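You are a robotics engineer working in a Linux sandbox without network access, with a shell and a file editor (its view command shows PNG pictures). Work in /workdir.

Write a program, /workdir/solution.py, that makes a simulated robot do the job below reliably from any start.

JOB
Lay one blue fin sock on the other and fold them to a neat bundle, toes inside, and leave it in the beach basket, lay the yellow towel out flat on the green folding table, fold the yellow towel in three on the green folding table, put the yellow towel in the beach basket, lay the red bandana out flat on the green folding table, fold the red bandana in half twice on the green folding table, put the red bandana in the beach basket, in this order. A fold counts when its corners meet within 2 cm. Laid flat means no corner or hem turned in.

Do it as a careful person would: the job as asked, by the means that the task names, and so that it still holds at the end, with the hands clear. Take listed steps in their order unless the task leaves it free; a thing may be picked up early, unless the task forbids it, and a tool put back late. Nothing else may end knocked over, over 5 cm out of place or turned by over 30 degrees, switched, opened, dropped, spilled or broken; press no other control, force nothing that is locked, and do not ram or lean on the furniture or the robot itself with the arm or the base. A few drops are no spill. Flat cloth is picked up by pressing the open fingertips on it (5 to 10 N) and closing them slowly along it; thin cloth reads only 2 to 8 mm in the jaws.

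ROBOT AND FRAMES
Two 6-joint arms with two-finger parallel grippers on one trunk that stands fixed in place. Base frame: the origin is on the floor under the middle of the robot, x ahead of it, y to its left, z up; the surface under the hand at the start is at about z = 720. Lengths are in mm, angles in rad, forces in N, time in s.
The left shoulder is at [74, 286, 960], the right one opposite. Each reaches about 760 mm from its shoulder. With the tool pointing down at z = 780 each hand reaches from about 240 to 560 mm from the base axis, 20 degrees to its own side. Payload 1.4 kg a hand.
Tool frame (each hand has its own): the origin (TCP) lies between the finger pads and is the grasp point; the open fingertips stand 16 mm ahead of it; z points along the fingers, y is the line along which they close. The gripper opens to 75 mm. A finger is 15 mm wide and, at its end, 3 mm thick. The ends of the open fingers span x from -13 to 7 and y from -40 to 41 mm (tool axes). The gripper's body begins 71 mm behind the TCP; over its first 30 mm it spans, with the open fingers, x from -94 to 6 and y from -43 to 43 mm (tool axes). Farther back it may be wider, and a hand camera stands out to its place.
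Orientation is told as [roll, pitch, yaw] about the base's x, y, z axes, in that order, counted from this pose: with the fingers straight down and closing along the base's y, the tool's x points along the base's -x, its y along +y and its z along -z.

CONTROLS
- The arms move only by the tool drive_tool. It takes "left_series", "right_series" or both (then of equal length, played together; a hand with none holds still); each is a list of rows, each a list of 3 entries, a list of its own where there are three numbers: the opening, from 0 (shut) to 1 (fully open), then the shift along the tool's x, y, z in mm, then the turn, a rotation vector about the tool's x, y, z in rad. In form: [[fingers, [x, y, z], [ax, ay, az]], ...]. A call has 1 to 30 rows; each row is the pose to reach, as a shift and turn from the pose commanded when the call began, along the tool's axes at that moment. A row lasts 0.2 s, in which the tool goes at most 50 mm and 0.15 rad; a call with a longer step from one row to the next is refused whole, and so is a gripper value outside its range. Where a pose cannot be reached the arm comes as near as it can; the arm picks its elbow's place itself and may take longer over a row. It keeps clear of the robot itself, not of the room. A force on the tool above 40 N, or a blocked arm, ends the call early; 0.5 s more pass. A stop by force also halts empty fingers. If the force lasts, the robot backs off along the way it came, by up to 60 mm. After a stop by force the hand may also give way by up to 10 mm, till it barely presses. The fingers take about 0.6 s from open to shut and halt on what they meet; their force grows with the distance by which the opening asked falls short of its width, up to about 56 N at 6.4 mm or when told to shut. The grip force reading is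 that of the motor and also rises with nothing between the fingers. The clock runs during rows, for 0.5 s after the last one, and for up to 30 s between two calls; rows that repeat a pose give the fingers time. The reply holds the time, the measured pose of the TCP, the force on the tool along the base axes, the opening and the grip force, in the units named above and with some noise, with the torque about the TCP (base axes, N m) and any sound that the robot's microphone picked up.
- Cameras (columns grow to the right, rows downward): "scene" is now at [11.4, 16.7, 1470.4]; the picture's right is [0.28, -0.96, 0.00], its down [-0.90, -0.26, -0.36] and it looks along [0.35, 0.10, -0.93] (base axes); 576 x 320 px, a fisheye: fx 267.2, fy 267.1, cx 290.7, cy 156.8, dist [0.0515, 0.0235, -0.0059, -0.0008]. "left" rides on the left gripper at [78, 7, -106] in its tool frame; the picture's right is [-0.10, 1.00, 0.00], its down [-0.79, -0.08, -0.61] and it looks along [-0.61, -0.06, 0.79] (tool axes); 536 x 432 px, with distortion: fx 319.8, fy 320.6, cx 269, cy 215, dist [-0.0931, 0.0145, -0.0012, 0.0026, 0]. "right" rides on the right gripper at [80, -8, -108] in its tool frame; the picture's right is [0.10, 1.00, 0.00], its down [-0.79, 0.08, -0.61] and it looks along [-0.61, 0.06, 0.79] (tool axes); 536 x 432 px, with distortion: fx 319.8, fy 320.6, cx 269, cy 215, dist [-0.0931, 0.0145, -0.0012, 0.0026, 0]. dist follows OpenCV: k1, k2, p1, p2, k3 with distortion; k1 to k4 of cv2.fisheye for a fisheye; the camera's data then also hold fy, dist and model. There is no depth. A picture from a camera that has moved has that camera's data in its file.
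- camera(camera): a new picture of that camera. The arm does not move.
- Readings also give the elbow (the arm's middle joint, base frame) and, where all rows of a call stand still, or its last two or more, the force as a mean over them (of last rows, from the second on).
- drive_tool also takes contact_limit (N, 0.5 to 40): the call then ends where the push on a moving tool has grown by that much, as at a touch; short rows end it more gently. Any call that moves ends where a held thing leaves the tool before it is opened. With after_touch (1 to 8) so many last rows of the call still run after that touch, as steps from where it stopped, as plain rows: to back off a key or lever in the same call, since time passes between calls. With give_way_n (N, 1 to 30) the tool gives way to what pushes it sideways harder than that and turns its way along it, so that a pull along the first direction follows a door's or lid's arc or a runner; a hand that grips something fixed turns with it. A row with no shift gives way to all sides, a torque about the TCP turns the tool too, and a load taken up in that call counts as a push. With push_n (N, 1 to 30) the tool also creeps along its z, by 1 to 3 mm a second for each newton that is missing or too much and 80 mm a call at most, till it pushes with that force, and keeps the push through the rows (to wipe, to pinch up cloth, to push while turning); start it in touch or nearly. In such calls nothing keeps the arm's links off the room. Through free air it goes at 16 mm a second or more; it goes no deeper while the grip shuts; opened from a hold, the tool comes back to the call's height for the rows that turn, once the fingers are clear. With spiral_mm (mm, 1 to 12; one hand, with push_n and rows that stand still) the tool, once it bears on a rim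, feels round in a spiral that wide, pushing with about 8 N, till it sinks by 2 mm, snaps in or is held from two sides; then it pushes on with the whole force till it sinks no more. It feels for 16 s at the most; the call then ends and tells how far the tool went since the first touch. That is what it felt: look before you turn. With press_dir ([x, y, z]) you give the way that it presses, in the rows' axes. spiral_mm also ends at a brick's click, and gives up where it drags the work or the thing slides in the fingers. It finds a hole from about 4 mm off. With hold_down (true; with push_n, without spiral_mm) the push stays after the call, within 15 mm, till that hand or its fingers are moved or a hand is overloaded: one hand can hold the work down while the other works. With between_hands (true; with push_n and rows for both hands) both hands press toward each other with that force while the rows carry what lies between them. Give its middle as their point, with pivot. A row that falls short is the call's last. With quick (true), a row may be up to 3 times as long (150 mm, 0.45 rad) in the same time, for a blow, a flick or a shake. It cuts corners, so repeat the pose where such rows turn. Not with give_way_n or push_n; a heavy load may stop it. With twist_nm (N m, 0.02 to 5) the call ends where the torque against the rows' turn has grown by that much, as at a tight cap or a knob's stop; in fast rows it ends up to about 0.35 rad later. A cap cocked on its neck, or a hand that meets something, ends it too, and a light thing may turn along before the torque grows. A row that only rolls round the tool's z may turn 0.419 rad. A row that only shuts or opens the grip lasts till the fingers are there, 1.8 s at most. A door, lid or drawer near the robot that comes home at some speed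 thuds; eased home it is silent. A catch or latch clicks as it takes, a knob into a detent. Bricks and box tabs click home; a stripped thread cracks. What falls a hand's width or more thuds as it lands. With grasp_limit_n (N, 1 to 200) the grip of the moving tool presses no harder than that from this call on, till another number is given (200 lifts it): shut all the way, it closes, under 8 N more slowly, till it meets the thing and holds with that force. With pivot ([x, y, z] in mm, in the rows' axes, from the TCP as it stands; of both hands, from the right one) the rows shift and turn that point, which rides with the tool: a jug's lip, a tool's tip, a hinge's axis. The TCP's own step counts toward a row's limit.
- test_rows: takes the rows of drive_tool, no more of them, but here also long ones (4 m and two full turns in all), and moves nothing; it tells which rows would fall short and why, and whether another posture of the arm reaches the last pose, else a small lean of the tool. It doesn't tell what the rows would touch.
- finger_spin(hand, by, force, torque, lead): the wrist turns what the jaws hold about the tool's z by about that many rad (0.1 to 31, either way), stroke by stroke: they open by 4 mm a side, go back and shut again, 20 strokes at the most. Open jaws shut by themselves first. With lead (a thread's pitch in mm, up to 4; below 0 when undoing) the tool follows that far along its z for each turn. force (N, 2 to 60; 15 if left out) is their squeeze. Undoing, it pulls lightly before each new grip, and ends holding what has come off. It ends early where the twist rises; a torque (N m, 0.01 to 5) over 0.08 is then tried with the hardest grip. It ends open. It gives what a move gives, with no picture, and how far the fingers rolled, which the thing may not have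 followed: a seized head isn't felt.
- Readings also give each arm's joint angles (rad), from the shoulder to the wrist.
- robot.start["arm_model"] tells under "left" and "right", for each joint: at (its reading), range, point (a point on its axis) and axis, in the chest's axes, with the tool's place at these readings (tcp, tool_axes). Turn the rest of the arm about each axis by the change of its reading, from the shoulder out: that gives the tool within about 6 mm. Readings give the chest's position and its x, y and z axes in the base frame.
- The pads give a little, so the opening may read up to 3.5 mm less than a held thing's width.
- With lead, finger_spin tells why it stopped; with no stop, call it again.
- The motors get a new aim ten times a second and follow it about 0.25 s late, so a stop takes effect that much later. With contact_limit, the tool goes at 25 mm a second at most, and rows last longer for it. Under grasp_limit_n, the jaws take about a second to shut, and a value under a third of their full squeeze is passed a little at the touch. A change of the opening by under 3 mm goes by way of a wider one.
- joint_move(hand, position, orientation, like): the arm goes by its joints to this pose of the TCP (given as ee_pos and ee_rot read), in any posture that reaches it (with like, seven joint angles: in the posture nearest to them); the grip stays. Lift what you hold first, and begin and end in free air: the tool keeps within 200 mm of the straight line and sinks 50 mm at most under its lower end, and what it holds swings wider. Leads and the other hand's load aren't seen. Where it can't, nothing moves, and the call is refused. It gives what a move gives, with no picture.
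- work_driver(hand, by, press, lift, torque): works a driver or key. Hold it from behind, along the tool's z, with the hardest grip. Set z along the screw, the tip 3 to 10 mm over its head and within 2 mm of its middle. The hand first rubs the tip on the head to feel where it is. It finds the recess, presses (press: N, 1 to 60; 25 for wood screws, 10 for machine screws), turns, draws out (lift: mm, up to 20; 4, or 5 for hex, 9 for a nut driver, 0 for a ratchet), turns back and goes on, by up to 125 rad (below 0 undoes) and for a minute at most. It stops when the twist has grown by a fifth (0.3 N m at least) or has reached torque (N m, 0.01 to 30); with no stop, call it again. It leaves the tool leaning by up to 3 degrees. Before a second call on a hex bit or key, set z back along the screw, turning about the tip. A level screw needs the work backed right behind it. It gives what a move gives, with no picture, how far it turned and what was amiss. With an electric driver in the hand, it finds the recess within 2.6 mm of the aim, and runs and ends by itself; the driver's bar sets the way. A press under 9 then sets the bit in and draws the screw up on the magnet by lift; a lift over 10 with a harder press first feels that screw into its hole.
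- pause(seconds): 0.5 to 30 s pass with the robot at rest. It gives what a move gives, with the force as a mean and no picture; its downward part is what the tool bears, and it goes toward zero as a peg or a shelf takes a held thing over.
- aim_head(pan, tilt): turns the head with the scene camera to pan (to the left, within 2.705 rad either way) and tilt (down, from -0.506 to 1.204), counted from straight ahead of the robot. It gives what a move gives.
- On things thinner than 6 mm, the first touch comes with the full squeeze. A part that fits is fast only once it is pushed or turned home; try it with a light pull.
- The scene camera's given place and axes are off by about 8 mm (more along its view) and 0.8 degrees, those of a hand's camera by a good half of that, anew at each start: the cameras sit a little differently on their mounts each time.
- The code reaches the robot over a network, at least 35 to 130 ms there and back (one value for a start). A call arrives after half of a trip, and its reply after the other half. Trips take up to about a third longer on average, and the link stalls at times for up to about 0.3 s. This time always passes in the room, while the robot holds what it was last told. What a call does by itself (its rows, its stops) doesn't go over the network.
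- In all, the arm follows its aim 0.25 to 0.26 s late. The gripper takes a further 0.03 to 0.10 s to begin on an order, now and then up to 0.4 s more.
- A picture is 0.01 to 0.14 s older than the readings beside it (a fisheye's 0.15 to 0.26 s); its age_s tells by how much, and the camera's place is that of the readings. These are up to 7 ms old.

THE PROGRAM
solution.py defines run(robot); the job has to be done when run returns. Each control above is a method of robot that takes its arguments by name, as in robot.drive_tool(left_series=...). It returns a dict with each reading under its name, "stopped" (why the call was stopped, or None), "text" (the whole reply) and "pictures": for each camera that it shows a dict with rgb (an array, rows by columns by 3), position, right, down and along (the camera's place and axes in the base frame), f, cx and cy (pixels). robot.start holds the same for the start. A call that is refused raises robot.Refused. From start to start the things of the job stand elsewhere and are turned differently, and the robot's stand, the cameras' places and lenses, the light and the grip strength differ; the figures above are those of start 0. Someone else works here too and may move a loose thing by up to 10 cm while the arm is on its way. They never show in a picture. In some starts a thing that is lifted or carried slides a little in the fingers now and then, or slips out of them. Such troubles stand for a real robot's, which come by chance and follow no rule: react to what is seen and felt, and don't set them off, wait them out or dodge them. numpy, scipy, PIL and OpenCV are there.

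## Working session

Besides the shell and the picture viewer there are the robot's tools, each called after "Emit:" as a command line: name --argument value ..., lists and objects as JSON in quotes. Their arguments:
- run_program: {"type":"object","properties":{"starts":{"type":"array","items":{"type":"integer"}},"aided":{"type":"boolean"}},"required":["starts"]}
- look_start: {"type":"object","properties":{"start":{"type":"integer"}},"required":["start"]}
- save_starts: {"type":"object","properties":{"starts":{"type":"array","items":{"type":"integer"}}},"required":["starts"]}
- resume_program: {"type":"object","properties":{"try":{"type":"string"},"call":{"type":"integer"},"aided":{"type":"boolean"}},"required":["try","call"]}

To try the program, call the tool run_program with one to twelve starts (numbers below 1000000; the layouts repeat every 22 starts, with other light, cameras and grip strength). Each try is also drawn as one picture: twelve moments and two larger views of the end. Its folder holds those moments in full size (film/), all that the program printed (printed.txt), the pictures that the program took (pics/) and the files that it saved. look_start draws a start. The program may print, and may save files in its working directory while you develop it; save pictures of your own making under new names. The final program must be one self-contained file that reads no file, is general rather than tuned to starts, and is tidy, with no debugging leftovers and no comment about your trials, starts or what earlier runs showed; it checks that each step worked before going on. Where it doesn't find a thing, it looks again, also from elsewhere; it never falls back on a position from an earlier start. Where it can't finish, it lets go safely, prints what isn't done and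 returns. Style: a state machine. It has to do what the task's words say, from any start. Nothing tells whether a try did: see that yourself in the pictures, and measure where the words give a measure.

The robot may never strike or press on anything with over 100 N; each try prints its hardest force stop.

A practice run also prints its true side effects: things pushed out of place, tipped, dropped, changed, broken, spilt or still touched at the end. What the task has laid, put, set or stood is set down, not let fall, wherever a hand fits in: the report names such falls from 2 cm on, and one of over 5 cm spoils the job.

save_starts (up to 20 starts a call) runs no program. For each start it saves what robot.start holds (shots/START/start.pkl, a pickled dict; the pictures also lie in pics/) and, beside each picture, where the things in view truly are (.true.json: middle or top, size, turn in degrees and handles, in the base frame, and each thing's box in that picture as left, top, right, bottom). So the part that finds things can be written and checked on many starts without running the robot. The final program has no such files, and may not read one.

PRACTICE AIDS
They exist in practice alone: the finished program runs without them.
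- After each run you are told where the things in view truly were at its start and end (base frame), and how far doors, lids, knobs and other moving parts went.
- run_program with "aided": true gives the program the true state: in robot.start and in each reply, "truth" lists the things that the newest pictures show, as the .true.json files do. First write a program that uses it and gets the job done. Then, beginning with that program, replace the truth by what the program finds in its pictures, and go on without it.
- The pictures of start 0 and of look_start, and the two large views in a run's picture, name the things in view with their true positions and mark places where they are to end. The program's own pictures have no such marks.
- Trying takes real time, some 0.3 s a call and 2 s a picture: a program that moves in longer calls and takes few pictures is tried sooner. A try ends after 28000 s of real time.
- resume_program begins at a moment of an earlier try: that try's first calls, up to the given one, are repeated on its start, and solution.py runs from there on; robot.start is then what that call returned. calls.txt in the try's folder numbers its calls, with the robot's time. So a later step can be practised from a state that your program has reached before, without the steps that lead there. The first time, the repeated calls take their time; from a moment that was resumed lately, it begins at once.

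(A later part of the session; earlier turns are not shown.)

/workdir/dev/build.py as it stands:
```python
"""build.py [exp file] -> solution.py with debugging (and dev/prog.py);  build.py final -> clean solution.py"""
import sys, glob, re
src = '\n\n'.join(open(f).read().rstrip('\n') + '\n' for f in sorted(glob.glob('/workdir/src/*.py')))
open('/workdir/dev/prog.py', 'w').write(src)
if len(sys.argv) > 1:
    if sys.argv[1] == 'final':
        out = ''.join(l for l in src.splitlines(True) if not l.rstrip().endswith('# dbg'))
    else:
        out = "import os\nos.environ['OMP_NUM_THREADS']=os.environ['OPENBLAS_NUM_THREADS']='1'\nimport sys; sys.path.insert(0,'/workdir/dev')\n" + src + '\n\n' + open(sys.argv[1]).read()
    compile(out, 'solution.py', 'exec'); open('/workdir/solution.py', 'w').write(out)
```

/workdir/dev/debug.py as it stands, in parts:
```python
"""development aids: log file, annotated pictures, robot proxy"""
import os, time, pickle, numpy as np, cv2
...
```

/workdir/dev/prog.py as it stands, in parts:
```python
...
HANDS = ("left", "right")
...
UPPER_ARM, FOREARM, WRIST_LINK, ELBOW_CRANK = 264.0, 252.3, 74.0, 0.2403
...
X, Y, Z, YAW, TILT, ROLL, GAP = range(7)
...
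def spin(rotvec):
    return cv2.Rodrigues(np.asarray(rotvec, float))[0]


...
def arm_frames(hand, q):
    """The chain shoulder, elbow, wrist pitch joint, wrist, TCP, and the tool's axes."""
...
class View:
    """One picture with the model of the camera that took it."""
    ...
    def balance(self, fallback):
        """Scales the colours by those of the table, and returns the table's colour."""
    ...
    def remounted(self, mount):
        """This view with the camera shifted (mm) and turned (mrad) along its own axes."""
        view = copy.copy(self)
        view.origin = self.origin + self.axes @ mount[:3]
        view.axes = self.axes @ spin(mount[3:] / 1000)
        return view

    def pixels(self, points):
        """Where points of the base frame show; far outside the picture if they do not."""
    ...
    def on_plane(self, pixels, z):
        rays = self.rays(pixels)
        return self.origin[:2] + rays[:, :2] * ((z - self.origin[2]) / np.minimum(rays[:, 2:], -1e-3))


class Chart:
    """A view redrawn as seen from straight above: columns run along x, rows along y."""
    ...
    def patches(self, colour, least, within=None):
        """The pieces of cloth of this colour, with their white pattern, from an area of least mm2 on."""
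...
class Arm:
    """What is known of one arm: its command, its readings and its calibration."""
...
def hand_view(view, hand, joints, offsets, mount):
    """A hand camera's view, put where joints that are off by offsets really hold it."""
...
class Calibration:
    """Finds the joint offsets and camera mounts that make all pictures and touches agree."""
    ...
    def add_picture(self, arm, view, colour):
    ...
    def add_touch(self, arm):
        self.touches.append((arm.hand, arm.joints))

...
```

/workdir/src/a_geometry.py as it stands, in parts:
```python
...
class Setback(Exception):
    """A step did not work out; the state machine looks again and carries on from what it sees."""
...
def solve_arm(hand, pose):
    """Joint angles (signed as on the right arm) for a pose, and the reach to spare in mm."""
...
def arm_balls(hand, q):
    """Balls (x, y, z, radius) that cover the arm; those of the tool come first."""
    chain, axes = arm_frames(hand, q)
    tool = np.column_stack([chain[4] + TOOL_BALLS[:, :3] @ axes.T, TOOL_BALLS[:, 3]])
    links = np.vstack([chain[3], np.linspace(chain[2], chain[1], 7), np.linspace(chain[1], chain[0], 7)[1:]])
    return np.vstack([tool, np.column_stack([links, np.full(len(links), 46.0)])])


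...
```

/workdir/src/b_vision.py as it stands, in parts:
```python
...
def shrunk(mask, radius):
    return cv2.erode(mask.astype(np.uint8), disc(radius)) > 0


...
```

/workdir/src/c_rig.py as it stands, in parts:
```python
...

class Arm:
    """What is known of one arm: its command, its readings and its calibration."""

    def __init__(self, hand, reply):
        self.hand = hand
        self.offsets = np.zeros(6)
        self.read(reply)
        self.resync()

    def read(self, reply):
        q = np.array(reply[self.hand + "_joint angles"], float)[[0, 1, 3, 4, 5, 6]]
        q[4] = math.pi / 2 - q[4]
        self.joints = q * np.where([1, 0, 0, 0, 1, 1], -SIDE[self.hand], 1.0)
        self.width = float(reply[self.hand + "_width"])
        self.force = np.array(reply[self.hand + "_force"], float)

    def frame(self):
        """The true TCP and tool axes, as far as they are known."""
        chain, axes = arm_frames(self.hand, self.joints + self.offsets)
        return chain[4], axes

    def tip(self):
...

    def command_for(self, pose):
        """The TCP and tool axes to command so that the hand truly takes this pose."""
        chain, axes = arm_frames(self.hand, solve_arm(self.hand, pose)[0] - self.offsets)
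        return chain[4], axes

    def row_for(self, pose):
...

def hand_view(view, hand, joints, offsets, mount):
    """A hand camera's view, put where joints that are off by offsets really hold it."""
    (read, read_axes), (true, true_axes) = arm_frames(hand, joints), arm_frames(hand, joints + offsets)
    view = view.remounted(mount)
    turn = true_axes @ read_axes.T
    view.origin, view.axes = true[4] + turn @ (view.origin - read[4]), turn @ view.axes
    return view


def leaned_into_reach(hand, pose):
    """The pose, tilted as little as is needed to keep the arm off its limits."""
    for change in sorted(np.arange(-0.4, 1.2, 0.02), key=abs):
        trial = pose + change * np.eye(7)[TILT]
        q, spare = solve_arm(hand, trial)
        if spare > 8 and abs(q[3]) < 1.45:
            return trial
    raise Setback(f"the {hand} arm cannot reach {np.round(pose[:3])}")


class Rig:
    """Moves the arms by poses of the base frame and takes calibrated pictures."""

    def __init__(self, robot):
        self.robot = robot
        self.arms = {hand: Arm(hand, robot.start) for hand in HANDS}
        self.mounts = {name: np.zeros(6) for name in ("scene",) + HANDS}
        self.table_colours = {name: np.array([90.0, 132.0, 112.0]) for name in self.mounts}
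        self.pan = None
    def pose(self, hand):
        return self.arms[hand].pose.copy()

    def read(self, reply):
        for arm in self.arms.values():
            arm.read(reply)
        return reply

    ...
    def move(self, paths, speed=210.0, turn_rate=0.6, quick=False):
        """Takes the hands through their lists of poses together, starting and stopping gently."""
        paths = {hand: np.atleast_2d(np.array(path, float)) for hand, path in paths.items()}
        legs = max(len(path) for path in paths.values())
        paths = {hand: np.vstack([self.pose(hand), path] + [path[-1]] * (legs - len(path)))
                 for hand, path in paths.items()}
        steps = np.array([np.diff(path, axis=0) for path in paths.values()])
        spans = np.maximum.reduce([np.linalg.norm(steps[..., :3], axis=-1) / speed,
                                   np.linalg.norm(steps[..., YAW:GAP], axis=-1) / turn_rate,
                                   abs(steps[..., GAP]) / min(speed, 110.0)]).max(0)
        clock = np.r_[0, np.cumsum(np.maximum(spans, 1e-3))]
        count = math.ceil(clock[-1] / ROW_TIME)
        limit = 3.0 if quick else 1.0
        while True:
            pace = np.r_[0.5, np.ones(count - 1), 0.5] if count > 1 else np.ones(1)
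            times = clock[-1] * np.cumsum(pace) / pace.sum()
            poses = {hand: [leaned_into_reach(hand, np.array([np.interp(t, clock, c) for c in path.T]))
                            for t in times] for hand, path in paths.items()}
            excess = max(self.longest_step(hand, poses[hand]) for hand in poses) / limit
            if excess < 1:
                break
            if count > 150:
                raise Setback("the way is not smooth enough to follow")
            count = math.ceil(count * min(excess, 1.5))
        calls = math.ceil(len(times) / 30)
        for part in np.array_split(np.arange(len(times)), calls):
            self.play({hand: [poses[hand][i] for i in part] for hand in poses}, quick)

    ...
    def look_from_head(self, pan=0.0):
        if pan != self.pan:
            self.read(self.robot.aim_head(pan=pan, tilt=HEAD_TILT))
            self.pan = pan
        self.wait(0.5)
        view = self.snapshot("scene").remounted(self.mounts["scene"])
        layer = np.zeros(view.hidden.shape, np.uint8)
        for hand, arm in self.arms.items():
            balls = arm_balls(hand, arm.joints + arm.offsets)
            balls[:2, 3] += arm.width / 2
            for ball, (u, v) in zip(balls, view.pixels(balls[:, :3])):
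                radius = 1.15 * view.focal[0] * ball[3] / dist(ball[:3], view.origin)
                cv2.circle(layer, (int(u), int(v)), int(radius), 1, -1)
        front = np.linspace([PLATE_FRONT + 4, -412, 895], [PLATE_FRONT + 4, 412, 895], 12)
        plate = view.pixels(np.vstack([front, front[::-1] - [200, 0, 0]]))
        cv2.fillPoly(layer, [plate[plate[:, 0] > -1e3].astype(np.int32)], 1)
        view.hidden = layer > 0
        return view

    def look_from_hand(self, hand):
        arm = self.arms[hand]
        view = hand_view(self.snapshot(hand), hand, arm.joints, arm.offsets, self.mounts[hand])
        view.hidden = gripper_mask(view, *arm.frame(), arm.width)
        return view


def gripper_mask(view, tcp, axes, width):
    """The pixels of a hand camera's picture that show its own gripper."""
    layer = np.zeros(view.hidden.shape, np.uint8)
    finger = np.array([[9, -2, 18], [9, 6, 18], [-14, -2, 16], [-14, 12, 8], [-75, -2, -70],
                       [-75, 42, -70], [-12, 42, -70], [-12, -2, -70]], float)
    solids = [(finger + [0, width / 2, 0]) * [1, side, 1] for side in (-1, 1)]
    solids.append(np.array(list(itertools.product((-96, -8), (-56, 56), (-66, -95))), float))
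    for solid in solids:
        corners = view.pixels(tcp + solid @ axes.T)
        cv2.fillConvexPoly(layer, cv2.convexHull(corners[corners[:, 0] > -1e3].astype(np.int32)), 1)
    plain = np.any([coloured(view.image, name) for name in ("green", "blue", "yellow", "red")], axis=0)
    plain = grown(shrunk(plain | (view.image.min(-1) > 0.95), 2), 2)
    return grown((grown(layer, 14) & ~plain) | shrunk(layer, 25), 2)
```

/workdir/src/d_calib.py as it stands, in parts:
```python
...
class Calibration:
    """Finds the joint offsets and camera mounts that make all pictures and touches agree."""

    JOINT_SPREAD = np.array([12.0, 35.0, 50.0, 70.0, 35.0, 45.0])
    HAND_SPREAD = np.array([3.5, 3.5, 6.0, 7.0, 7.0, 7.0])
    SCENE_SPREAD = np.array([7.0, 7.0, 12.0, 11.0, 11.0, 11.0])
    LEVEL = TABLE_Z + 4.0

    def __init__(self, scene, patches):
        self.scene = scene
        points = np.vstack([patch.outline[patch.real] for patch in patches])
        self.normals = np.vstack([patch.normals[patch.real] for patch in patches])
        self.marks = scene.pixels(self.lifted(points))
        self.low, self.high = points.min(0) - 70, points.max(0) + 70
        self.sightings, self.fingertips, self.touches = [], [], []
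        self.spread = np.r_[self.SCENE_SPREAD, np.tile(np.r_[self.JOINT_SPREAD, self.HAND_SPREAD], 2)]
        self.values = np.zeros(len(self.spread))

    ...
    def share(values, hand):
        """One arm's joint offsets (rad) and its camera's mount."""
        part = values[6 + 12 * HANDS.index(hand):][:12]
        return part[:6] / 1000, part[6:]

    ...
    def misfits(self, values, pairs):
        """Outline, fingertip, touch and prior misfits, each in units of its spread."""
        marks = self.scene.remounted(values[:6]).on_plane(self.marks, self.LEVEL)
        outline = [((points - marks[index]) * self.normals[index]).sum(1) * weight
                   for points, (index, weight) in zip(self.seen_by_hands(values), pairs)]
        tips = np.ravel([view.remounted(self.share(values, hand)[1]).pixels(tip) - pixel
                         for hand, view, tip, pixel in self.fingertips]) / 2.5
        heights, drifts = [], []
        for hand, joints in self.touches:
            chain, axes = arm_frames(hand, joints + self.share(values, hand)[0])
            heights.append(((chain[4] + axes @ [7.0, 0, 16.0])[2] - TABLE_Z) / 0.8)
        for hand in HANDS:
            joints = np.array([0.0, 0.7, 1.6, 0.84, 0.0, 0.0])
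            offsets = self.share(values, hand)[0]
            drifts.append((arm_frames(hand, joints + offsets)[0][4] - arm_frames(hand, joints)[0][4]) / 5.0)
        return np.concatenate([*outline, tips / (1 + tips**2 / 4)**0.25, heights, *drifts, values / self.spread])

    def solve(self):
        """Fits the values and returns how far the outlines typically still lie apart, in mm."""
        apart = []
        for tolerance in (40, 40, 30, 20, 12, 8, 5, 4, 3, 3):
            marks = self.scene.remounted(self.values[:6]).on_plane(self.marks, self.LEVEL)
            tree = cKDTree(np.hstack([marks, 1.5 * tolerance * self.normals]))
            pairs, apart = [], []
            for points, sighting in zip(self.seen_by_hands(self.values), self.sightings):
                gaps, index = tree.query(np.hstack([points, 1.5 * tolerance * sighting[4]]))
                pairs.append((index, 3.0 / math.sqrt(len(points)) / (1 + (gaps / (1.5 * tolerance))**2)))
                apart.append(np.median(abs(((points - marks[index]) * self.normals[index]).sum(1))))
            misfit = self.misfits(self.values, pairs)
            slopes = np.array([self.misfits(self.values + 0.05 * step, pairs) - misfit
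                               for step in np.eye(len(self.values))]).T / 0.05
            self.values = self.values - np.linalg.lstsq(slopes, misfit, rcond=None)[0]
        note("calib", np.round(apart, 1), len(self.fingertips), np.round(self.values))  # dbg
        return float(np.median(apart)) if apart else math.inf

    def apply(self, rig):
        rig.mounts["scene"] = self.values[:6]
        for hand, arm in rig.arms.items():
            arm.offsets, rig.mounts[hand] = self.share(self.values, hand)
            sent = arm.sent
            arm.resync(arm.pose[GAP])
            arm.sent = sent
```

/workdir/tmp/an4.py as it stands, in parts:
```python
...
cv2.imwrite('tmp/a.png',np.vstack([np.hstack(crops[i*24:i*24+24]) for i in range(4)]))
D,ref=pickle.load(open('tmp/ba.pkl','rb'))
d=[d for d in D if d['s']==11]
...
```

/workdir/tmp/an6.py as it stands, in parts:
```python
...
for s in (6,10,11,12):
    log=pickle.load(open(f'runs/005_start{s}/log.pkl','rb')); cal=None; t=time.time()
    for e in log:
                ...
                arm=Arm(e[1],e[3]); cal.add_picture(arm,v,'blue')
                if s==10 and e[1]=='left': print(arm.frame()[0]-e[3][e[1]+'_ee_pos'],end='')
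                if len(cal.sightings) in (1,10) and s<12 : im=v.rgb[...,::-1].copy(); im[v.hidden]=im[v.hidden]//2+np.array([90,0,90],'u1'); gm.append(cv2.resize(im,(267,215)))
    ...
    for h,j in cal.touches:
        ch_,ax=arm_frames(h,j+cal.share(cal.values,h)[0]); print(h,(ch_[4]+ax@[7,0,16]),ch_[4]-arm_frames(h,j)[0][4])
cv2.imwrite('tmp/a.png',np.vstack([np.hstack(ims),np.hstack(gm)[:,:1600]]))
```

View /workdir/tmp/a.png

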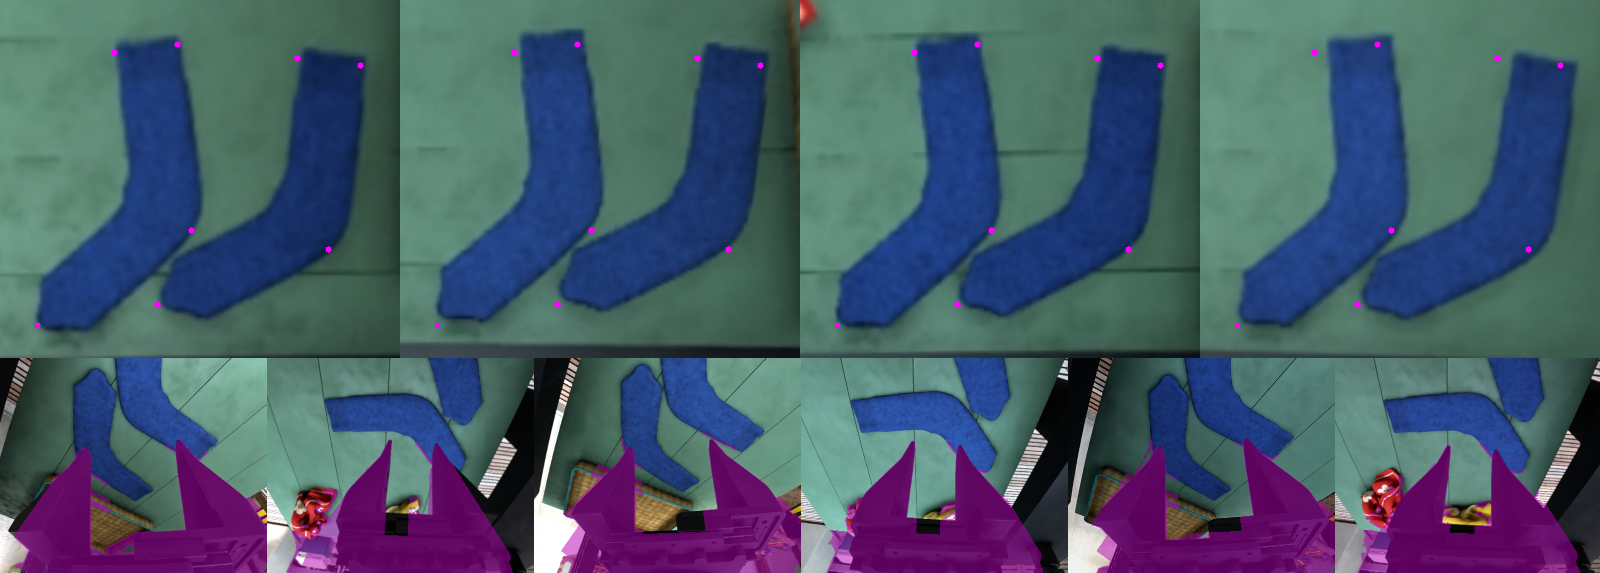

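```bash
cd /workdir; cat > tmp/an7.py <<'EOF'
import sys;sys.path.insert(0,'dev')
import cam,pickle
D,ref=pickle.load(open('tmp/ba.pkl','rb'))
from prog import *
import debug
np.set_printoptions(suppress=True,precision=1,linewidth=200)
for s in (6,10,11,12):
    log=pickle.load(open(f'runs/005_start{s}/log.pkl','rb')); cal=None
    for e in log:
        if e[0]=='pic':
            v=View(e[2]['pictures'][e[1]]); v.balance(None)
            if cal is None: cal=Calibration(v,Chart(v,(190,-700),(850,700),2.0,4).patches('blue',8000))
            elif e[1]!='scene': cal.add_picture(Arm(e[1],e[3]),v,'blue')
        else:
            for h,c in e[1].items():
                if c[2]==722: cal.add_touch(Arm(h,e[2]))
    d0=[d for d in D if d['s']==s][0]; print('scene',d0['v'].axes.T@d0['x'][:3],d0['v'].axes.T@d0['x'][3:])
    for h in HANDS:
        E=[d for d in D if d['s']==s and d['c']==h]; SS=[x for x in cal.sightings if x[0]==h]
        C=[]
        for d in E:
            w=copy.copy(d['v']); w.origin=w.origin+d['x'][:3]; w.axes=spin(d['x'][3:]/1000)@w.axes
            p=d['p'][::8]; dd,i=ref[2].query(w.on_plane(p,724)); ok=dd<2; C.append((p[ok],ref[0][i][ok],ref[1][i][ok]))
        def f(x,free):
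            o=[]
            for k,(c,ss) in enumerate(zip(C,SS)):
                w=hand_view(ss[2],h,ss[1],(x[:6]+free*x[12+6*k:18+6*k])/1000,x[6:12])
                o.append(((w.on_plane(c[0],724)-c[1])*c[2]).sum(1)*6/np.sqrt(len(c[0])))
            t=np.ravel([v.remounted(x[6:12]).pixels(tp)-px for hh,v,tp,px in cal.fingertips if hh==h])/3
            z=[(lambda c,a:(c[4]+a@[7,0,16])[2]-720)(*arm_frames(h,j+x[:6]/1000)) for hh,j in cal.touches if hh==h]
            f.i=(np.array([np.linalg.norm(a)/6 for a in o]),np.abs(t).mean()*3,np.array(z))
            return np.r_[np.concatenate(o),t,z,x[:6]/50,x[6:9]/5,x[9:12]/8,x[12:]/10]
        for free in(0,1):
            x=optimize.least_squares(f,np.zeros(60),args=(free,),diff_step=1e-3,max_nfev=6).x; f(x,free)
            j=np.array([0.0, 0.7, 1.6, 0.84, 0.0, 0.0])
            print(s,h,x[:12],'tcp',arm_frames(h,j+x[:6]/1000)[0][4]-arm_frames(h,j)[0][4],f.i[0],'%.1f'%f.i[1],f.i[2])
        if s==12: print(np.c_[x[12:].reshape(8,6),[a[1] for a in SS]])
EOF
python3 tmp/an7.py
```

```text
scene [ 8.  -3.3  3.1] [14.4 -0.7 -0.5]
6 left [ 10.8   1.3   0.2  -0.6   7.1 -14.9   2.3   0.7  10.5   0.6   8.8 -12.5] tcp [-0.2  4.5 -0.5] [2.7 2.4 4.  4.3 3.8 2.3 5.1 2.8] 1.9 [-0.8 -1.6]
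6 left [  9.9   2.8   0.3  -1.6   4.3 -12.    3.    0.7   9.   -0.5   8.3  -9.3] tcp [-0.2  3.8 -1.1] [2.2 2.  2.2 2.4 2.2 1.5 2.3 2.2] 2.5 [-1.4 -2.1]
6 right [  4.7  -2.6  -9.2 -12.5  -7.   -8.5  -9.8   4.2  -2.2  -4.9  -2.5 -11.1] tcp [6.7 0.2 2.1] [3.2 3.2 2.6 4.8 1.7 3.4 3.2 3.5] 3.4 [4.3]
6 right [  4.5  -4.6  -8.2  -8.7  -7.8  -8.1  -9.3   4.7  -0.7  -3.4  -2.4 -10.6] tcp [5.8 0.  2.8] [2.9 2.4 2.2 2.5 0.9 2.5 2.4 3. ] 3.5 [4.7]
scene [12.7  9.2 -5.3] [-0.7 -2.4 -7.3]
10 left [ -9.2  -8.4 -13.1 -13.5  -8.2   2.9  -6.4   6.7  -4.1  -5.8  -3.9   1.8] tcp [ 9.2 -4.7  4.9] [4.  8.3 8.4 5.7 2.3 4.4 5.7 3.8] 9.5 [ 4.8 -3.7]
10 left [ -7.6  -8.8 -11.8 -10.9  -6.5   1.5  -7.    7.5  -3.   -4.8  -3.4   0.5] tcp [ 8.2 -3.9  4.8] [2.9 6.1 6.  4.5 1.8 2.9 3.9 2.8] 11.2 [ 4.9 -4. ]
10 right [  2.6   1.1 -10.7 -19.5  -1.2   3.8   0.6   2.8  -2.1  -8.6  -4.3   1.1] tcp [8.4 1.  0.8] [2.3 1.7 1.  3.1 1.4 2.1 2.9 2.2] 2.3 [2.4]
10 right [  3.9  -3.4  -9.2 -14.1  -2.1   3.6   0.2   2.8   0.1  -6.   -5.2  -0. ] tcp [7.3 1.3 2.3] [0.9 0.9 0.6 0.8 0.3 0.9 1.1 1. ] 1.7 [3.9]
scene [ 9.1  2.5 14.2] [ -3.3   4.5 -12.9]
11 left [ -0.2   9.4  -1.6  -7.1  -8.   15.6   0.6   2.1  -2.  -10.   -5.8  14.1] tcp [ 0.8 -0.7 -3.3] [1.1 0.9 1.5 2.9 0.7 2.  1.1 1.4] 2.9 [-3.9 -3.5]
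11 left [ 0.2  0.7 -0.5 -3.3 -3.4 13.5  0.1  2.1  1.3 -4.5 -8.8  7.1] tcp [ 0.8  0.1 -0.3] [0.5 0.5 0.7 0.5 0.3 0.8 0.8 0.5] 2.0 [-0.8 -0.9]
11 right [  4.9   6.7  -8.9 -21.5   1.7  -3.   -2.8  -1.5  -5.5  -3.6   1.1  -3.5] tcp [ 7.3  2.  -1.6] [1.  1.4 1.  1.9 0.6 0.9 1.3 1.1] 3.0 [0.5]
11 right [  8.3  -0.8  -4.6 -13.    0.5  -0.7  -3.5  -1.3  -1.9  -2.9  -2.3  -2.7] tcp [4.9 3.1 0.6] [0.7 0.8 0.4 0.7 0.3 0.8 0.7 0.7] 2.1 [2.4]
scene [ 8.8 -0.2 14.9] [ 4.8 -3.3 -7.5]
12 left [-10.5  -2.8 -10.3 -13.5 -10.4   6.1  -4.8  -1.9  -2.7  -5.9  -5.4   4.5] tcp [ 7.4 -5.4  2.3] [4.4 7.4 8.3 8.2 3.4 5.1 7.6 3.8] 11.8 [ 3.8 -4.4]
12 left [ -8.2  -5.   -9.5 -10.6  -7.9   3.2  -5.9  -0.5  -1.3  -3.9  -4.6   1.7] tcp [ 6.7 -4.3  3.1] [2.7 5.1 4.9 5.2 2.7 3.2 3.6 2.6] 14.3 [ 4.6 -4. ]
[[-1.2 -2.1 -2.5 -2.2 -0.9  0.2 -0.8  0.7  0.9  1.5 -0.  -0. ]
 [-5.4 -0.6 -1.3 -1.6 -4.9  0.  -0.8  0.8  0.9  1.5 -0.  -0.8]
 [-1.2 -4.1 -5.  -4.5 -0.1  0.8 -0.9  0.8  0.9  1.5 -0.   0.8]
 [-4.5 -2.6 -3.5 -2.8 -3.9  1.6 -0.9  0.5  1.4  1.5 -0.  -0. ]
 [ 1.7  0.2  0.  -0.2  1.3  0.5 -0.8  0.8  1.   0.8 -0.   0. ]
 [ 2.1  1.7  1.3  0.5  1.1  0.1 -0.8  0.9  1.1  0.9 -0.   0. ]
 [ 0.8  4.   3.6  2.1 -0.  -0.2 -0.7  1.   1.1  0.7  0.2 -0.3]
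 [-0.5 -1.7 -2.1 -1.8 -0.4  0.1 -0.8  0.7  1.   1.5 -0.  -0. ]]
12 right [ -3.8   7.4   9.    8.7 -12.7 -12.   -2.4  -0.2  -0.2   1.8   3.6 -11.7] tcp [-6.5 -4.  -3.7] [3.7 5.8 3.6 5.1 3.8 3.3 6.9 3.8] 7.3 [2.5]
12 right [ -1.    6.1   7.7   7.2 -10.8 -10.9  -3.6  -1.2   0.8   2.    1.9 -11.3] tcp [-5.5 -2.6 -3.1] [3.4 3.2 3.6 2.4 2.  2.9 6.2 3.5] 10.0 [3.7]
[[ 0.5  0.6  0.8  0.7 -1.7 -1.6  0.6  0.7  1.   1.4  0.   0. ]
 [ 0.3  3.4  5.6  5.3 -0.4 -0.6  0.7  0.6  1.1  1.4  0.  -0.8]
 [-0.9 -0.2  0.4  0.9 -2.2 -0.9  0.6  0.6  1.2  1.4  0.   0.8]
 [ 2.  -1.3 -2.4 -2.2  0.7 -1.2  0.6  0.4  1.5  1.4  0.  -0. ]
 [-1.7  2.7  3.1  1.9 -1.6 -0.9  0.6  0.5  1.6  0.6  0.  -0. ]
 [-0.3  0.8  0.2 -0.2 -0.9 -0.8  0.6  0.6  1.7  0.7  0.   0. ]
 [-1.3 -0.8 -1.1 -0.1 -2.8 -3.2  0.6  0.6  1.6  0.4 -0.2  0.4]
 [ 0.4  0.7  1.   0.8 -1.8 -1.6  0.6  0.7  1.   1.4  0.   0. ]]
```

```bash
cd /workdir; python3 - <<'EOF'
s=open('tmp/an7.py').read()
s=s.replace("x=optimize.least_squares(f,np.zeros(60),args=(free,),diff_step=1e-3,max_nfev=6).x; f(x,free)","""x=np.zeros(60)
            for _ in range(3):
                r=f(x,free); x=x-np.linalg.lstsq(np.array([f(x+0.05*e,free)-r for e in np.eye(60)]).T/0.05,r,rcond=None)[0]
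            f(x,free)""").replace("if s==12","if s==12 and h=='left'")
open('tmp/an7.py','w').write(s)
EOF
python3 tmp/an7.py
```

```text
scene [ 8.  -3.3  3.1] [14.4 -0.7 -0.5]
6 left [ -2.5  23.  -27.9  14.   30.3 -53.7   3.9  -1.8   8.1 -13.1  -2.7 -15.8] tcp [ 3.1  1.7 -2.5] [1.6 1.4 1.  0.8 0.8 1.7 1.7 1.1] 1.6 [-3.5 -4.6]
6 left [  2.   -2.9   3.3  -5.8  18.4 -51.    2.2  -0.4  10.5  -1.1   5.   -4.5] tcp [0.7 1.5 0.1] [0.4 0.3 0.4 0.4 0.3 0.3 0.4 0.4] 1.2 [-0.1 -0.4]
6 right [ 17.6  13.1 -11.5 -28.1 -24.7 -21.6  -7.3   4.5  -9.7  -9.5 -10.5  -8.3] tcp [ 8.9  1.6 -3.6] [1.1 1.  0.9 1.3 0.7 0.9 1.3 1.1] 2.9 [-2.1]
6 right [ 31.   -9.7  22.8 -40.7 -42.3  -9.9  -8.    2.9  -5.2  -5.7  -7.    0.1] tcp [ 3.2  4.1 -2.2] [0.4 0.5 0.3 0.4 0.3 0.6 0.4 0.4] 1.2 [0.8]
scene [12.7  9.2 -5.3] [-0.7 -2.4 -7.3]
10 left [  7.9  -0.7   3.  -62.6 -46.5  -9.2  -5.3   3.2 -13.7  -4.7   2.7  27.5] tcp [14.2 -5.1 -2.4] [1.5 1.2 1.4 2.5 1.2 1.5 1.7 1. ] 2.4 [-2.3 -5.6]
10 left [-22.2 -44.1  68.5 -98.8  -5.9 -19.5  -2.9   3.4  -8.7  -1.6   1.2   1.1] tcp [  5.8 -10.2  -0.7] [0.4 0.3 0.4 0.4 0.2 0.3 0.4 0.4] 1.1 [ 1.1 -1. ]
10 right [ 10.8   8.4  -5.  -33.5 -14.1  23.9  -0.9   1.8  -6.8 -18.1   4.6  -6.1] tcp [ 8.5  2.8 -3.4] [1.  1.4 1.3 1.5 0.8 0.8 1.1 1.1] 2.3 [-2.2]
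10 right [ 20.3 -15.8  32.5 -49.7 -20.7  25.8  -0.5   1.7  -2.5 -10.5  -3.1  -0.8] tcp [ 2.7  5.2 -2.3] [0.4 0.5 0.3 0.4 0.3 0.5 0.4 0.5] 1.0 [0.8]
scene [ 9.1  2.5 14.2] [ -3.3   4.5 -12.9]
11 left [  8.3  27.4 -35.7  14.4 -20.9  46.5  -3.5   2.   -2.5 -10.2  14.9  -3.5] tcp [ 5.   1.7 -2.6] [1.2 0.6 0.9 1.5 0.7 1.5 1.7 1.5] 1.9 [-4.1 -4.4]
11 left [  8.9  -4.    5.7  -9.7 -17.5  35.9  -2.4   2.4   1.4  -1.7   3.1   3.6] tcp [ 0.9  2.  -0. ] [0.4 0.3 0.5 0.3 0.2 0.4 0.5 0.4] 1.4 [-0.4 -0. ]
11 right [  6.   10.4  -8.  -26.7  -0.4   8.1  -4.5   0.1  -7.2  -1.1   8.9 -11.5] tcp [ 7.6  2.5 -3.3] [0.9 1.3 1.1 1.5 0.3 0.8 1.  1. ] 3.0 [-1.4]
11 right [ 18.6 -14.8  33.7 -43.2  -8.3   6.5  -3.3  -1.4  -2.9  -3.   -6.2  -0.4] tcp [ 0.5  5.8 -2.7] [0.5 0.5 0.3 0.5 0.3 0.6 0.4 0.5] 2.0 [0.8]
scene [ 8.8 -0.2 14.9] [ 4.8 -3.3 -7.5]
12 left [ 14.9  12.6 -13.5 -44.6 -62.8  -4.2  -2.4  -9.   -9.1 -15.6  -0.3  37.4] tcp [13.7 -4.9 -3.3] [1.1 1.  1.4 3.  1.4 1.3 2.  2. ] 2.8 [-2.2 -6.4]
12 left [-12.  -37.8  64.6 -93.4 -26.8  -3.8  -1.   -7.1  -4.5  -3.    2.6   4.3] tcp [ 5.  -9.1 -1.9] [0.4 0.3 0.4 0.5 0.2 0.2 0.4 0.4] 1.3 [ 1.2 -1. ]
[[ -0.7  -2.3  -0.4   1.3   0.3  -3.1  -0.8   0.7   0.9   1.5  -0.   -0. ]
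 [ -1.7  -2.6   2.6   3.    0.4   0.3  -0.8   0.8   0.9   1.5  -0.   -0.8]
 [ -0.4   0.3   0.1  -1.7  -4.   -4.2  -0.9   0.8   0.9   1.5  -0.    0.8]
 [ -9.7   1.  -11.5  -5.6 -10.5  -7.1  -0.9   0.5   1.4   1.5  -0.   -0. ]
 [  3.8  -0.6   3.3   2.7   5.    8.1  -0.8   0.8   1.    0.8  -0.    0. ]
 [  3.8   1.8   3.7  -1.9   2.8   2.8  -0.8   0.9   1.1   0.9  -0.    0. ]
 [  4.6  -4.7   8.7  12.1   3.1   7.7  -0.7   1.    1.1   0.7   0.2  -0.3]
 [ -0.1   0.7  -0.5  -0.4   1.7  -4.6  -0.8   0.7   1.    1.5  -0.   -0. ]]
12 right [  2.4  52.5 -48.   43.9 -40.7 -55.8   0.1   4.9  -1.9   1.5   7.1  11.3] tcp [-1.6 -8.4 -7.6] [1.7 1.3 2.2 1.1 2.  1.7 2.  1.6] 3.9 [-6.8]
12 right [ -7.8  47.6 -67.2  66.3 -23.6 -63.4   1.9   2.9   2.9   6.1  -0.9  -2.7] tcp [ 0.6 -9.6 -1.5] [0.4 0.5 0.4 0.4 0.3 0.5 0.4 0.4] 1.4 [-0.2]
```

```bash
cd /workdir; python3 - <<'EOF'
s=open('tmp/an7.py').read()
a=s.index("        def f(x,free)")
s=s[:a]+'''        def tf(j,x):
            c,_=arm_frames(h,j); r=np.hypot(*(c[:,:2]-ARM_BASE[h]).T); rt=(r[3]+r[4]+44)/2
            tq=np.array([0,(1.5*(r[1]-20)+1.0*(r[2]-20)+1.0*(rt-20))/1000,(1.0*(r[2]-r[1])+1.0*(rt-r[1]))/500,(rt-r[2])/150,0,0])
            c2,a2=arm_frames(h,j+(x[:6]+x[18:24]*tq+x[24:30]*(j-[0,.7,1.4,1,0,0]))/1000)
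            b=np.r_[ARM_BASE[h],900]; B=spin(x[15:18]/1000)
            return b+x[12:15]+B@(c2[4]-b),B@a2
        def f(x,sg):
            x=x*sg; o=[]
            for k,(c,ss) in enumerate(zip(C,SS)):
                c0,a0=arm_frames(h,ss[1]); p,a=tf(ss[1],x); w=ss[2].remounted(x[6:12]); T=a@a0.T; w.origin=p+T@(w.origin-c0[4]); w.axes=T@w.axes
                o.append(((w.on_plane(c[0],724)-c[1])*c[2]).sum(1)*6/np.sqrt(len(c[0])))
            t=np.ravel([v.remounted(x[6:12]).pixels(tp)-px for hh,v,tp,px in cal.fingertips if hh==h])/3
            z=[(lambda c,a:(c+a@[7,0,16])[2]-720)(*tf(j,x)) for hh,j in cal.touches if hh==h]
            return np.r_[np.concatenate(o),t,z,x/np.maximum(sg,1e-9)]
        out=[]
        for bt,br,gr,sc in((0,0,0,0),(5,0,0,0),(5,10,0,0),(0,0,20,0),(0,0,0,15),(5,10,20,0),(5,10,20,15)):
            sg=np.r_[[50]*6,[5]*3,[8]*3,[bt]*3,[br]*3,[gr]*6,[sc]*6]+1e-6
            x=np.zeros(30)
            for _ in range(3):
                r=f(x,sg); x=x-np.linalg.lstsq(np.array([f(x+0.005*e,sg)-r for e in np.eye(30)]).T/0.005,r,rcond=None)[0]
            out.append((f(x,sg)**2).sum())
        print(s,h,np.round(out)); print('    ',np.round(x*sg).astype(int).reshape(5,6).tolist())
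'''
open('tmp/an8.py','w').write(s)
EOF
python3 tmp/an8.py | grep -v scene
```

```text
6 left [565. 520. 449. 526. 336. 413. 259.]
     [[-26, 34, 51, -27, 12, -61], [3, -2, 12, -11, -2, -3], [1, 3, 8, 2, -15, -1], [0, -12, -40, 47, 0, 0], [-31, 17, -2, 13, -38, -4]]
6 right [380. 358. 346. 254. 226. 219. 184.]
     [[29, -14, 27, -32, -23, -30], [-7, 3, -3, -5, -15, -1], [-1, 5, -2, 0, -15, 1], [0, 0, -6, 24, 0, 0], [-27, 16, -4, -4, -15, -1]]
10 left [793. 388. 357. 646. 560. 332. 250.]
     [[-11, 7, 37, -89, -19, 15], [-3, 4, -7, 8, 5, 0], [-18, -1, 3, -1, -12, 0], [0, -5, -29, 26, 0, 0], [-26, 17, -6, 0, -31, -2]]
10 right [410. 383. 365. 286. 243. 243. 195.]
     [[37, -17, 49, -43, -14, 15], [-1, 1, 1, -13, 2, 1], [-1, 4, 0, 6, -19, 1], [0, 10, -22, 37, 0, 0], [-51, 16, 2, 6, -4, 3]]
11 left [527. 482. 476. 487. 343. 453. 299.]
     [[-1, 23, 13, -6, -26, 45], [-4, 2, 3, -3, 15, 0], [-3, 5, 5, 9, 2, 0], [0, -9, -37, 20, 0, 0], [-11, 7, -13, -8, -52, -4]]
11 right [388. 352. 332. 290. 247. 227. 173.]
     [[22, -15, 33, -38, -1, -5], [-5, -1, -1, 3, 5, 0], [-3, 5, -3, 0, -18, 1], [0, 5, -10, 33, 0, 0], [-37, 14, 0, 6, -20, 3]]
12 left [1026.  344.  340.  716.  533.  310.  243.]
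     [[3, 9, 33, -82, -26, 26], [-1, -7, -1, 3, 4, 4], [-19, 0, 5, -1, 3, 0], [0, -8, -31, 21, 0, 0], [-17, 26, -8, -2, -24, -5]]
12 right [987. 434. 399. 616. 401. 283. 186.]
     [[47, -3, 30, 32, -10, -50], [2, 1, 6, -3, -2, -2], [19, 2, 3, 3, -21, 2], [0, 16, -2, 48, 0, 0], [-67, 9, 11, 24, -10, 1]]
```

```bash
cd /workdir; python3 - <<'EOF'
import re
def sub(f,*pairs):
    s=open(f).read()
    for a,b in zip(pairs[::2],pairs[1::2]):
        assert s.count(a)>=1,(f,a); s=s.replace(a,b)
    open(f,'w').write(s)
open('dev/ed.py','w').write('''def sub(f,*pairs):
    s=open(f).read()
    for a,b in zip(pairs[::2],pairs[1::2]):
        assert s.count(a)>=1,(f,a); s=s.replace(a,b)
    open(f,'w').write(s)
''')
sub('src/c_rig.py',
'''class Arm:
''','''def true_frame(hand, joints, errors):
    """The TCP and tool axes of an arm with these errors: six joint offsets (mrad), a base shift (mm)."""
    chain, axes = arm_frames(hand, joints + errors[:6] / 1000)
    return chain[4] + errors[6:], axes


class Arm:
''',
"self.offsets = np.zeros(6)","self.errors = np.zeros(9)",
'''        chain, axes = arm_frames(self.hand, self.joints + self.offsets)
        return chain[4], axes
''','''        return true_frame(self.hand, self.joints, self.errors)
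''',
'''        chain, axes = arm_frames(self.hand, solve_arm(self.hand, pose)[0] - self.offsets)
        return chain[4], axes
''','''        chain, axes = arm_frames(self.hand, self.joints_for(pose))
        return chain[4], axes

    def leaned_into_reach(self, pose):
        """The pose, tilted as little as is needed to keep the arm off its limits."""
        for change in sorted(np.arange(-0.4, 1.2, 0.02), key=abs):
            trial = pose + change * np.eye(7)[TILT]
            q = self.joints_for(trial)
            if q[2] > ELBOW_CRANK + 0.3 and abs(q[3]) < 1.5:
                return trial
        raise Setback(f"the {self.hand} arm cannot reach {np.round(pose[:3])}")
''',
'''    def command_for(''','''    def joints_for(self, pose):
        return solve_arm(self.hand, pose - np.r_[self.errors[6:], np.zeros(4)])[0] - self.errors[:6] / 1000

    def command_for(''',
'''def hand_view(view, hand, joints, offsets, mount):
    """A hand camera's view, put where joints that are off by offsets really hold it."""
    (read, read_axes), (true, true_axes) = arm_frames(hand, joints), arm_frames(hand, joints + offsets)
''','''def hand_view(view, hand, joints, errors, mount):
    """A hand camera's view, put where an arm with these errors really holds it."""
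    (read, read_axes), (true, true_axes) = arm_frames(hand, joints), true_frame(hand, joints, errors)
''',"true[4] + turn","true + turn",
"[leaned_into_reach(hand, np.array","[self.arms[hand].leaned_into_reach(np.array",
"arm_balls(hand, arm.joints + arm.offsets)","arm_balls(hand, arm.joints + arm.errors[:6] / 1000) + np.r_[arm.errors[6:], 0]",
"arm.offsets, self.mounts","arm.errors, self.mounts",
"(-96, -8), (-56, 56), (-66, -95)","(-96, 6), (-56, 56), (-62, -75)",
"shrunk(layer, 25)","shrunk(layer, 35)")
s=open('src/c_rig.py').read(); a=s.index("def leaned_into_reach(hand"); b=s.index("class Rig"); open('src/c_rig.py','w').write(s[:a]+s[b:])
sub('src/d_calib.py',
"JOINT_SPREAD = np.array([12.0, 35.0, 50.0, 70.0, 35.0, 45.0])","ARM_SPREAD = np.array([12.0, 20.0, 30.0, 60.0, 30.0, 45.0, 12.0, 6.0, 8.0])",
"np.tile(np.r_[self.JOINT_SPREAD, self.HAND_SPREAD], 2)]","np.tile(np.r_[self.ARM_SPREAD, self.HAND_SPREAD], 2), 2.0]",
'''"""One arm's joint offsets (rad) and its camera's mount."""
        part = values[6 + 12 * HANDS.index(hand):][:12]
        return part[:6] / 1000, part[6:]''','''"""One arm's errors and its camera's mount."""
        part = values[6 + 15 * HANDS.index(hand):][:15]
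        return part[:9], part[9:]''',
'''        outline = [((''','''        marks = marks + values[-1] * self.normals
        outline = [((''',
'''            tree = cKDTree''','''            marks = marks + self.values[-1] * self.normals
            tree = cKDTree''',
'''            chain, axes = arm_frames(hand, joints + self.share(values, hand)[0])
            heights.append(((chain[4] +''','''            tcp, axes = true_frame(hand, joints, self.share(values, hand)[0])
            heights.append(((tcp +''',
'''            offsets = self.share(values, hand)[0]
            drifts.append((arm_frames(hand, joints + offsets)[0][4] - arm_frames(hand, joints)[0][4]) / 5.0)''',
'''            errors = self.share(values, hand)[0]
            drifts.append((true_frame(hand, joints, errors)[0] - arm_frames(hand, joints)[0][4]) / 3.5)''',
"3.0 / math.sqrt(len(points))","2.0 / math.sqrt(len(points))","arm.offsets, rig","arm.errors, rig")
sub('tmp/an6.py',"ch_,ax=arm_frames(h,j+cal.share(cal.values,h)[0]); print(h,(ch_[4]+ax@[7,0,16]),ch_[4]-arm_frames(h,j)[0][4])","c,ax=true_frame(h,j,cal.share(cal.values,h)[0]); print(h,(c+ax@[7,0,16])[2].round(1),c-arm_frames(h,j)[0][4],end=' ')","if s==10 and","if 0 and")
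EOF
python3 dev/build.py; python3 tmp/an6.py
```

```text
[0 0s] calib [1.  0.7 0.9 0.8 0.4 1.2 1.4 1.  0.9 0.6 0.7 0.9 0.5 0.7 0.8 0.8] 32 [  3.  -1.   2.  12.  10.  -1.  -5.  24. -11.  -4.  17. -59.  -1.   1.   7.   3.  -1.   9.  -8.  -2.  -8.  13.  21.  -5. -33. -34. -29.  -6.   2.   9.  -8.   3.  -8. -10. -10.  -1.   1.]
2.6475987434387207
left 719.8 [-1.55 -0.59  0.06] left 720.0 [-1.05 -0.83  1.18] right 720.7 [-3.54  6.13  1.64] [0 0s] calib [1.1 0.6 0.5 1.  0.6 1.6 1.  0.5 0.7 1.  0.8 1.6 0.6 0.5 0.7 0.7] 32 [  5.  11.  -5.  -0.   9.  -3.   2.  12.   2. -93. -12.   9. -16.  -0.   8.  -3.   4. -10.   5.   1.   1.   2.  21.   1. -46. -23.  16.  -6.   3.  10.  -2.   2.  -4. -14.   4.   2.   1.]
2.5546681880950928
left 719.5 [ 0.16 -9.03 -0.59] left 720.1 [-0.95 -8.62 10.47] right 720.2 [-1.38  6.67  2.08] [0 0s] calib [1.2 0.6 0.9 1.1 0.5 1.5 1.1 1.2 0.6 1.1 0.7 0.8 0.5 0.7 0.9 0.7] 32 [  4.   7.  10.  -1.  14.  -9.   5.  20. -14.  -5. -22.  38.  -2.   0.   5.  -3.   2.  -1.  -7.   9.   5.  -2.  17.  -8. -29.  -8.  -6.  -7.   2.   5.  -5.  -1.  -6.  -1.   5.   2.   1.]
2.602175235748291
left 719.4 [ 0.25 -0.79 -0.09] left 720.3 [ 0.89 -1.09  1.34] right 720.7 [-1.18  5.2   1.17] [0 0s] calib [0.7 0.6 0.4 1.1 0.8 0.7 0.5 1.3 0.6 1.1 0.9 1.3 0.5 0.8 0.7 0.5] 32 [  2.   4.  15.   7.   9.  -0.   8.  28. -18. -79. -28.  23. -19.   1.   9.  -1.  -7.  -5.  -1.   2.   3.   1.  14.  14.  51. -22. -47.  18.   4.   5.   1.   1.   0.  -6.   3.  -1.   1.]
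2.5898895263671875
left 719.8 [-1.7  -8.13 -1.67] left 720.1 [-1.77 -8.07  8.62] right 720.0 [ 10.19 -14.97  -9.93] 
```

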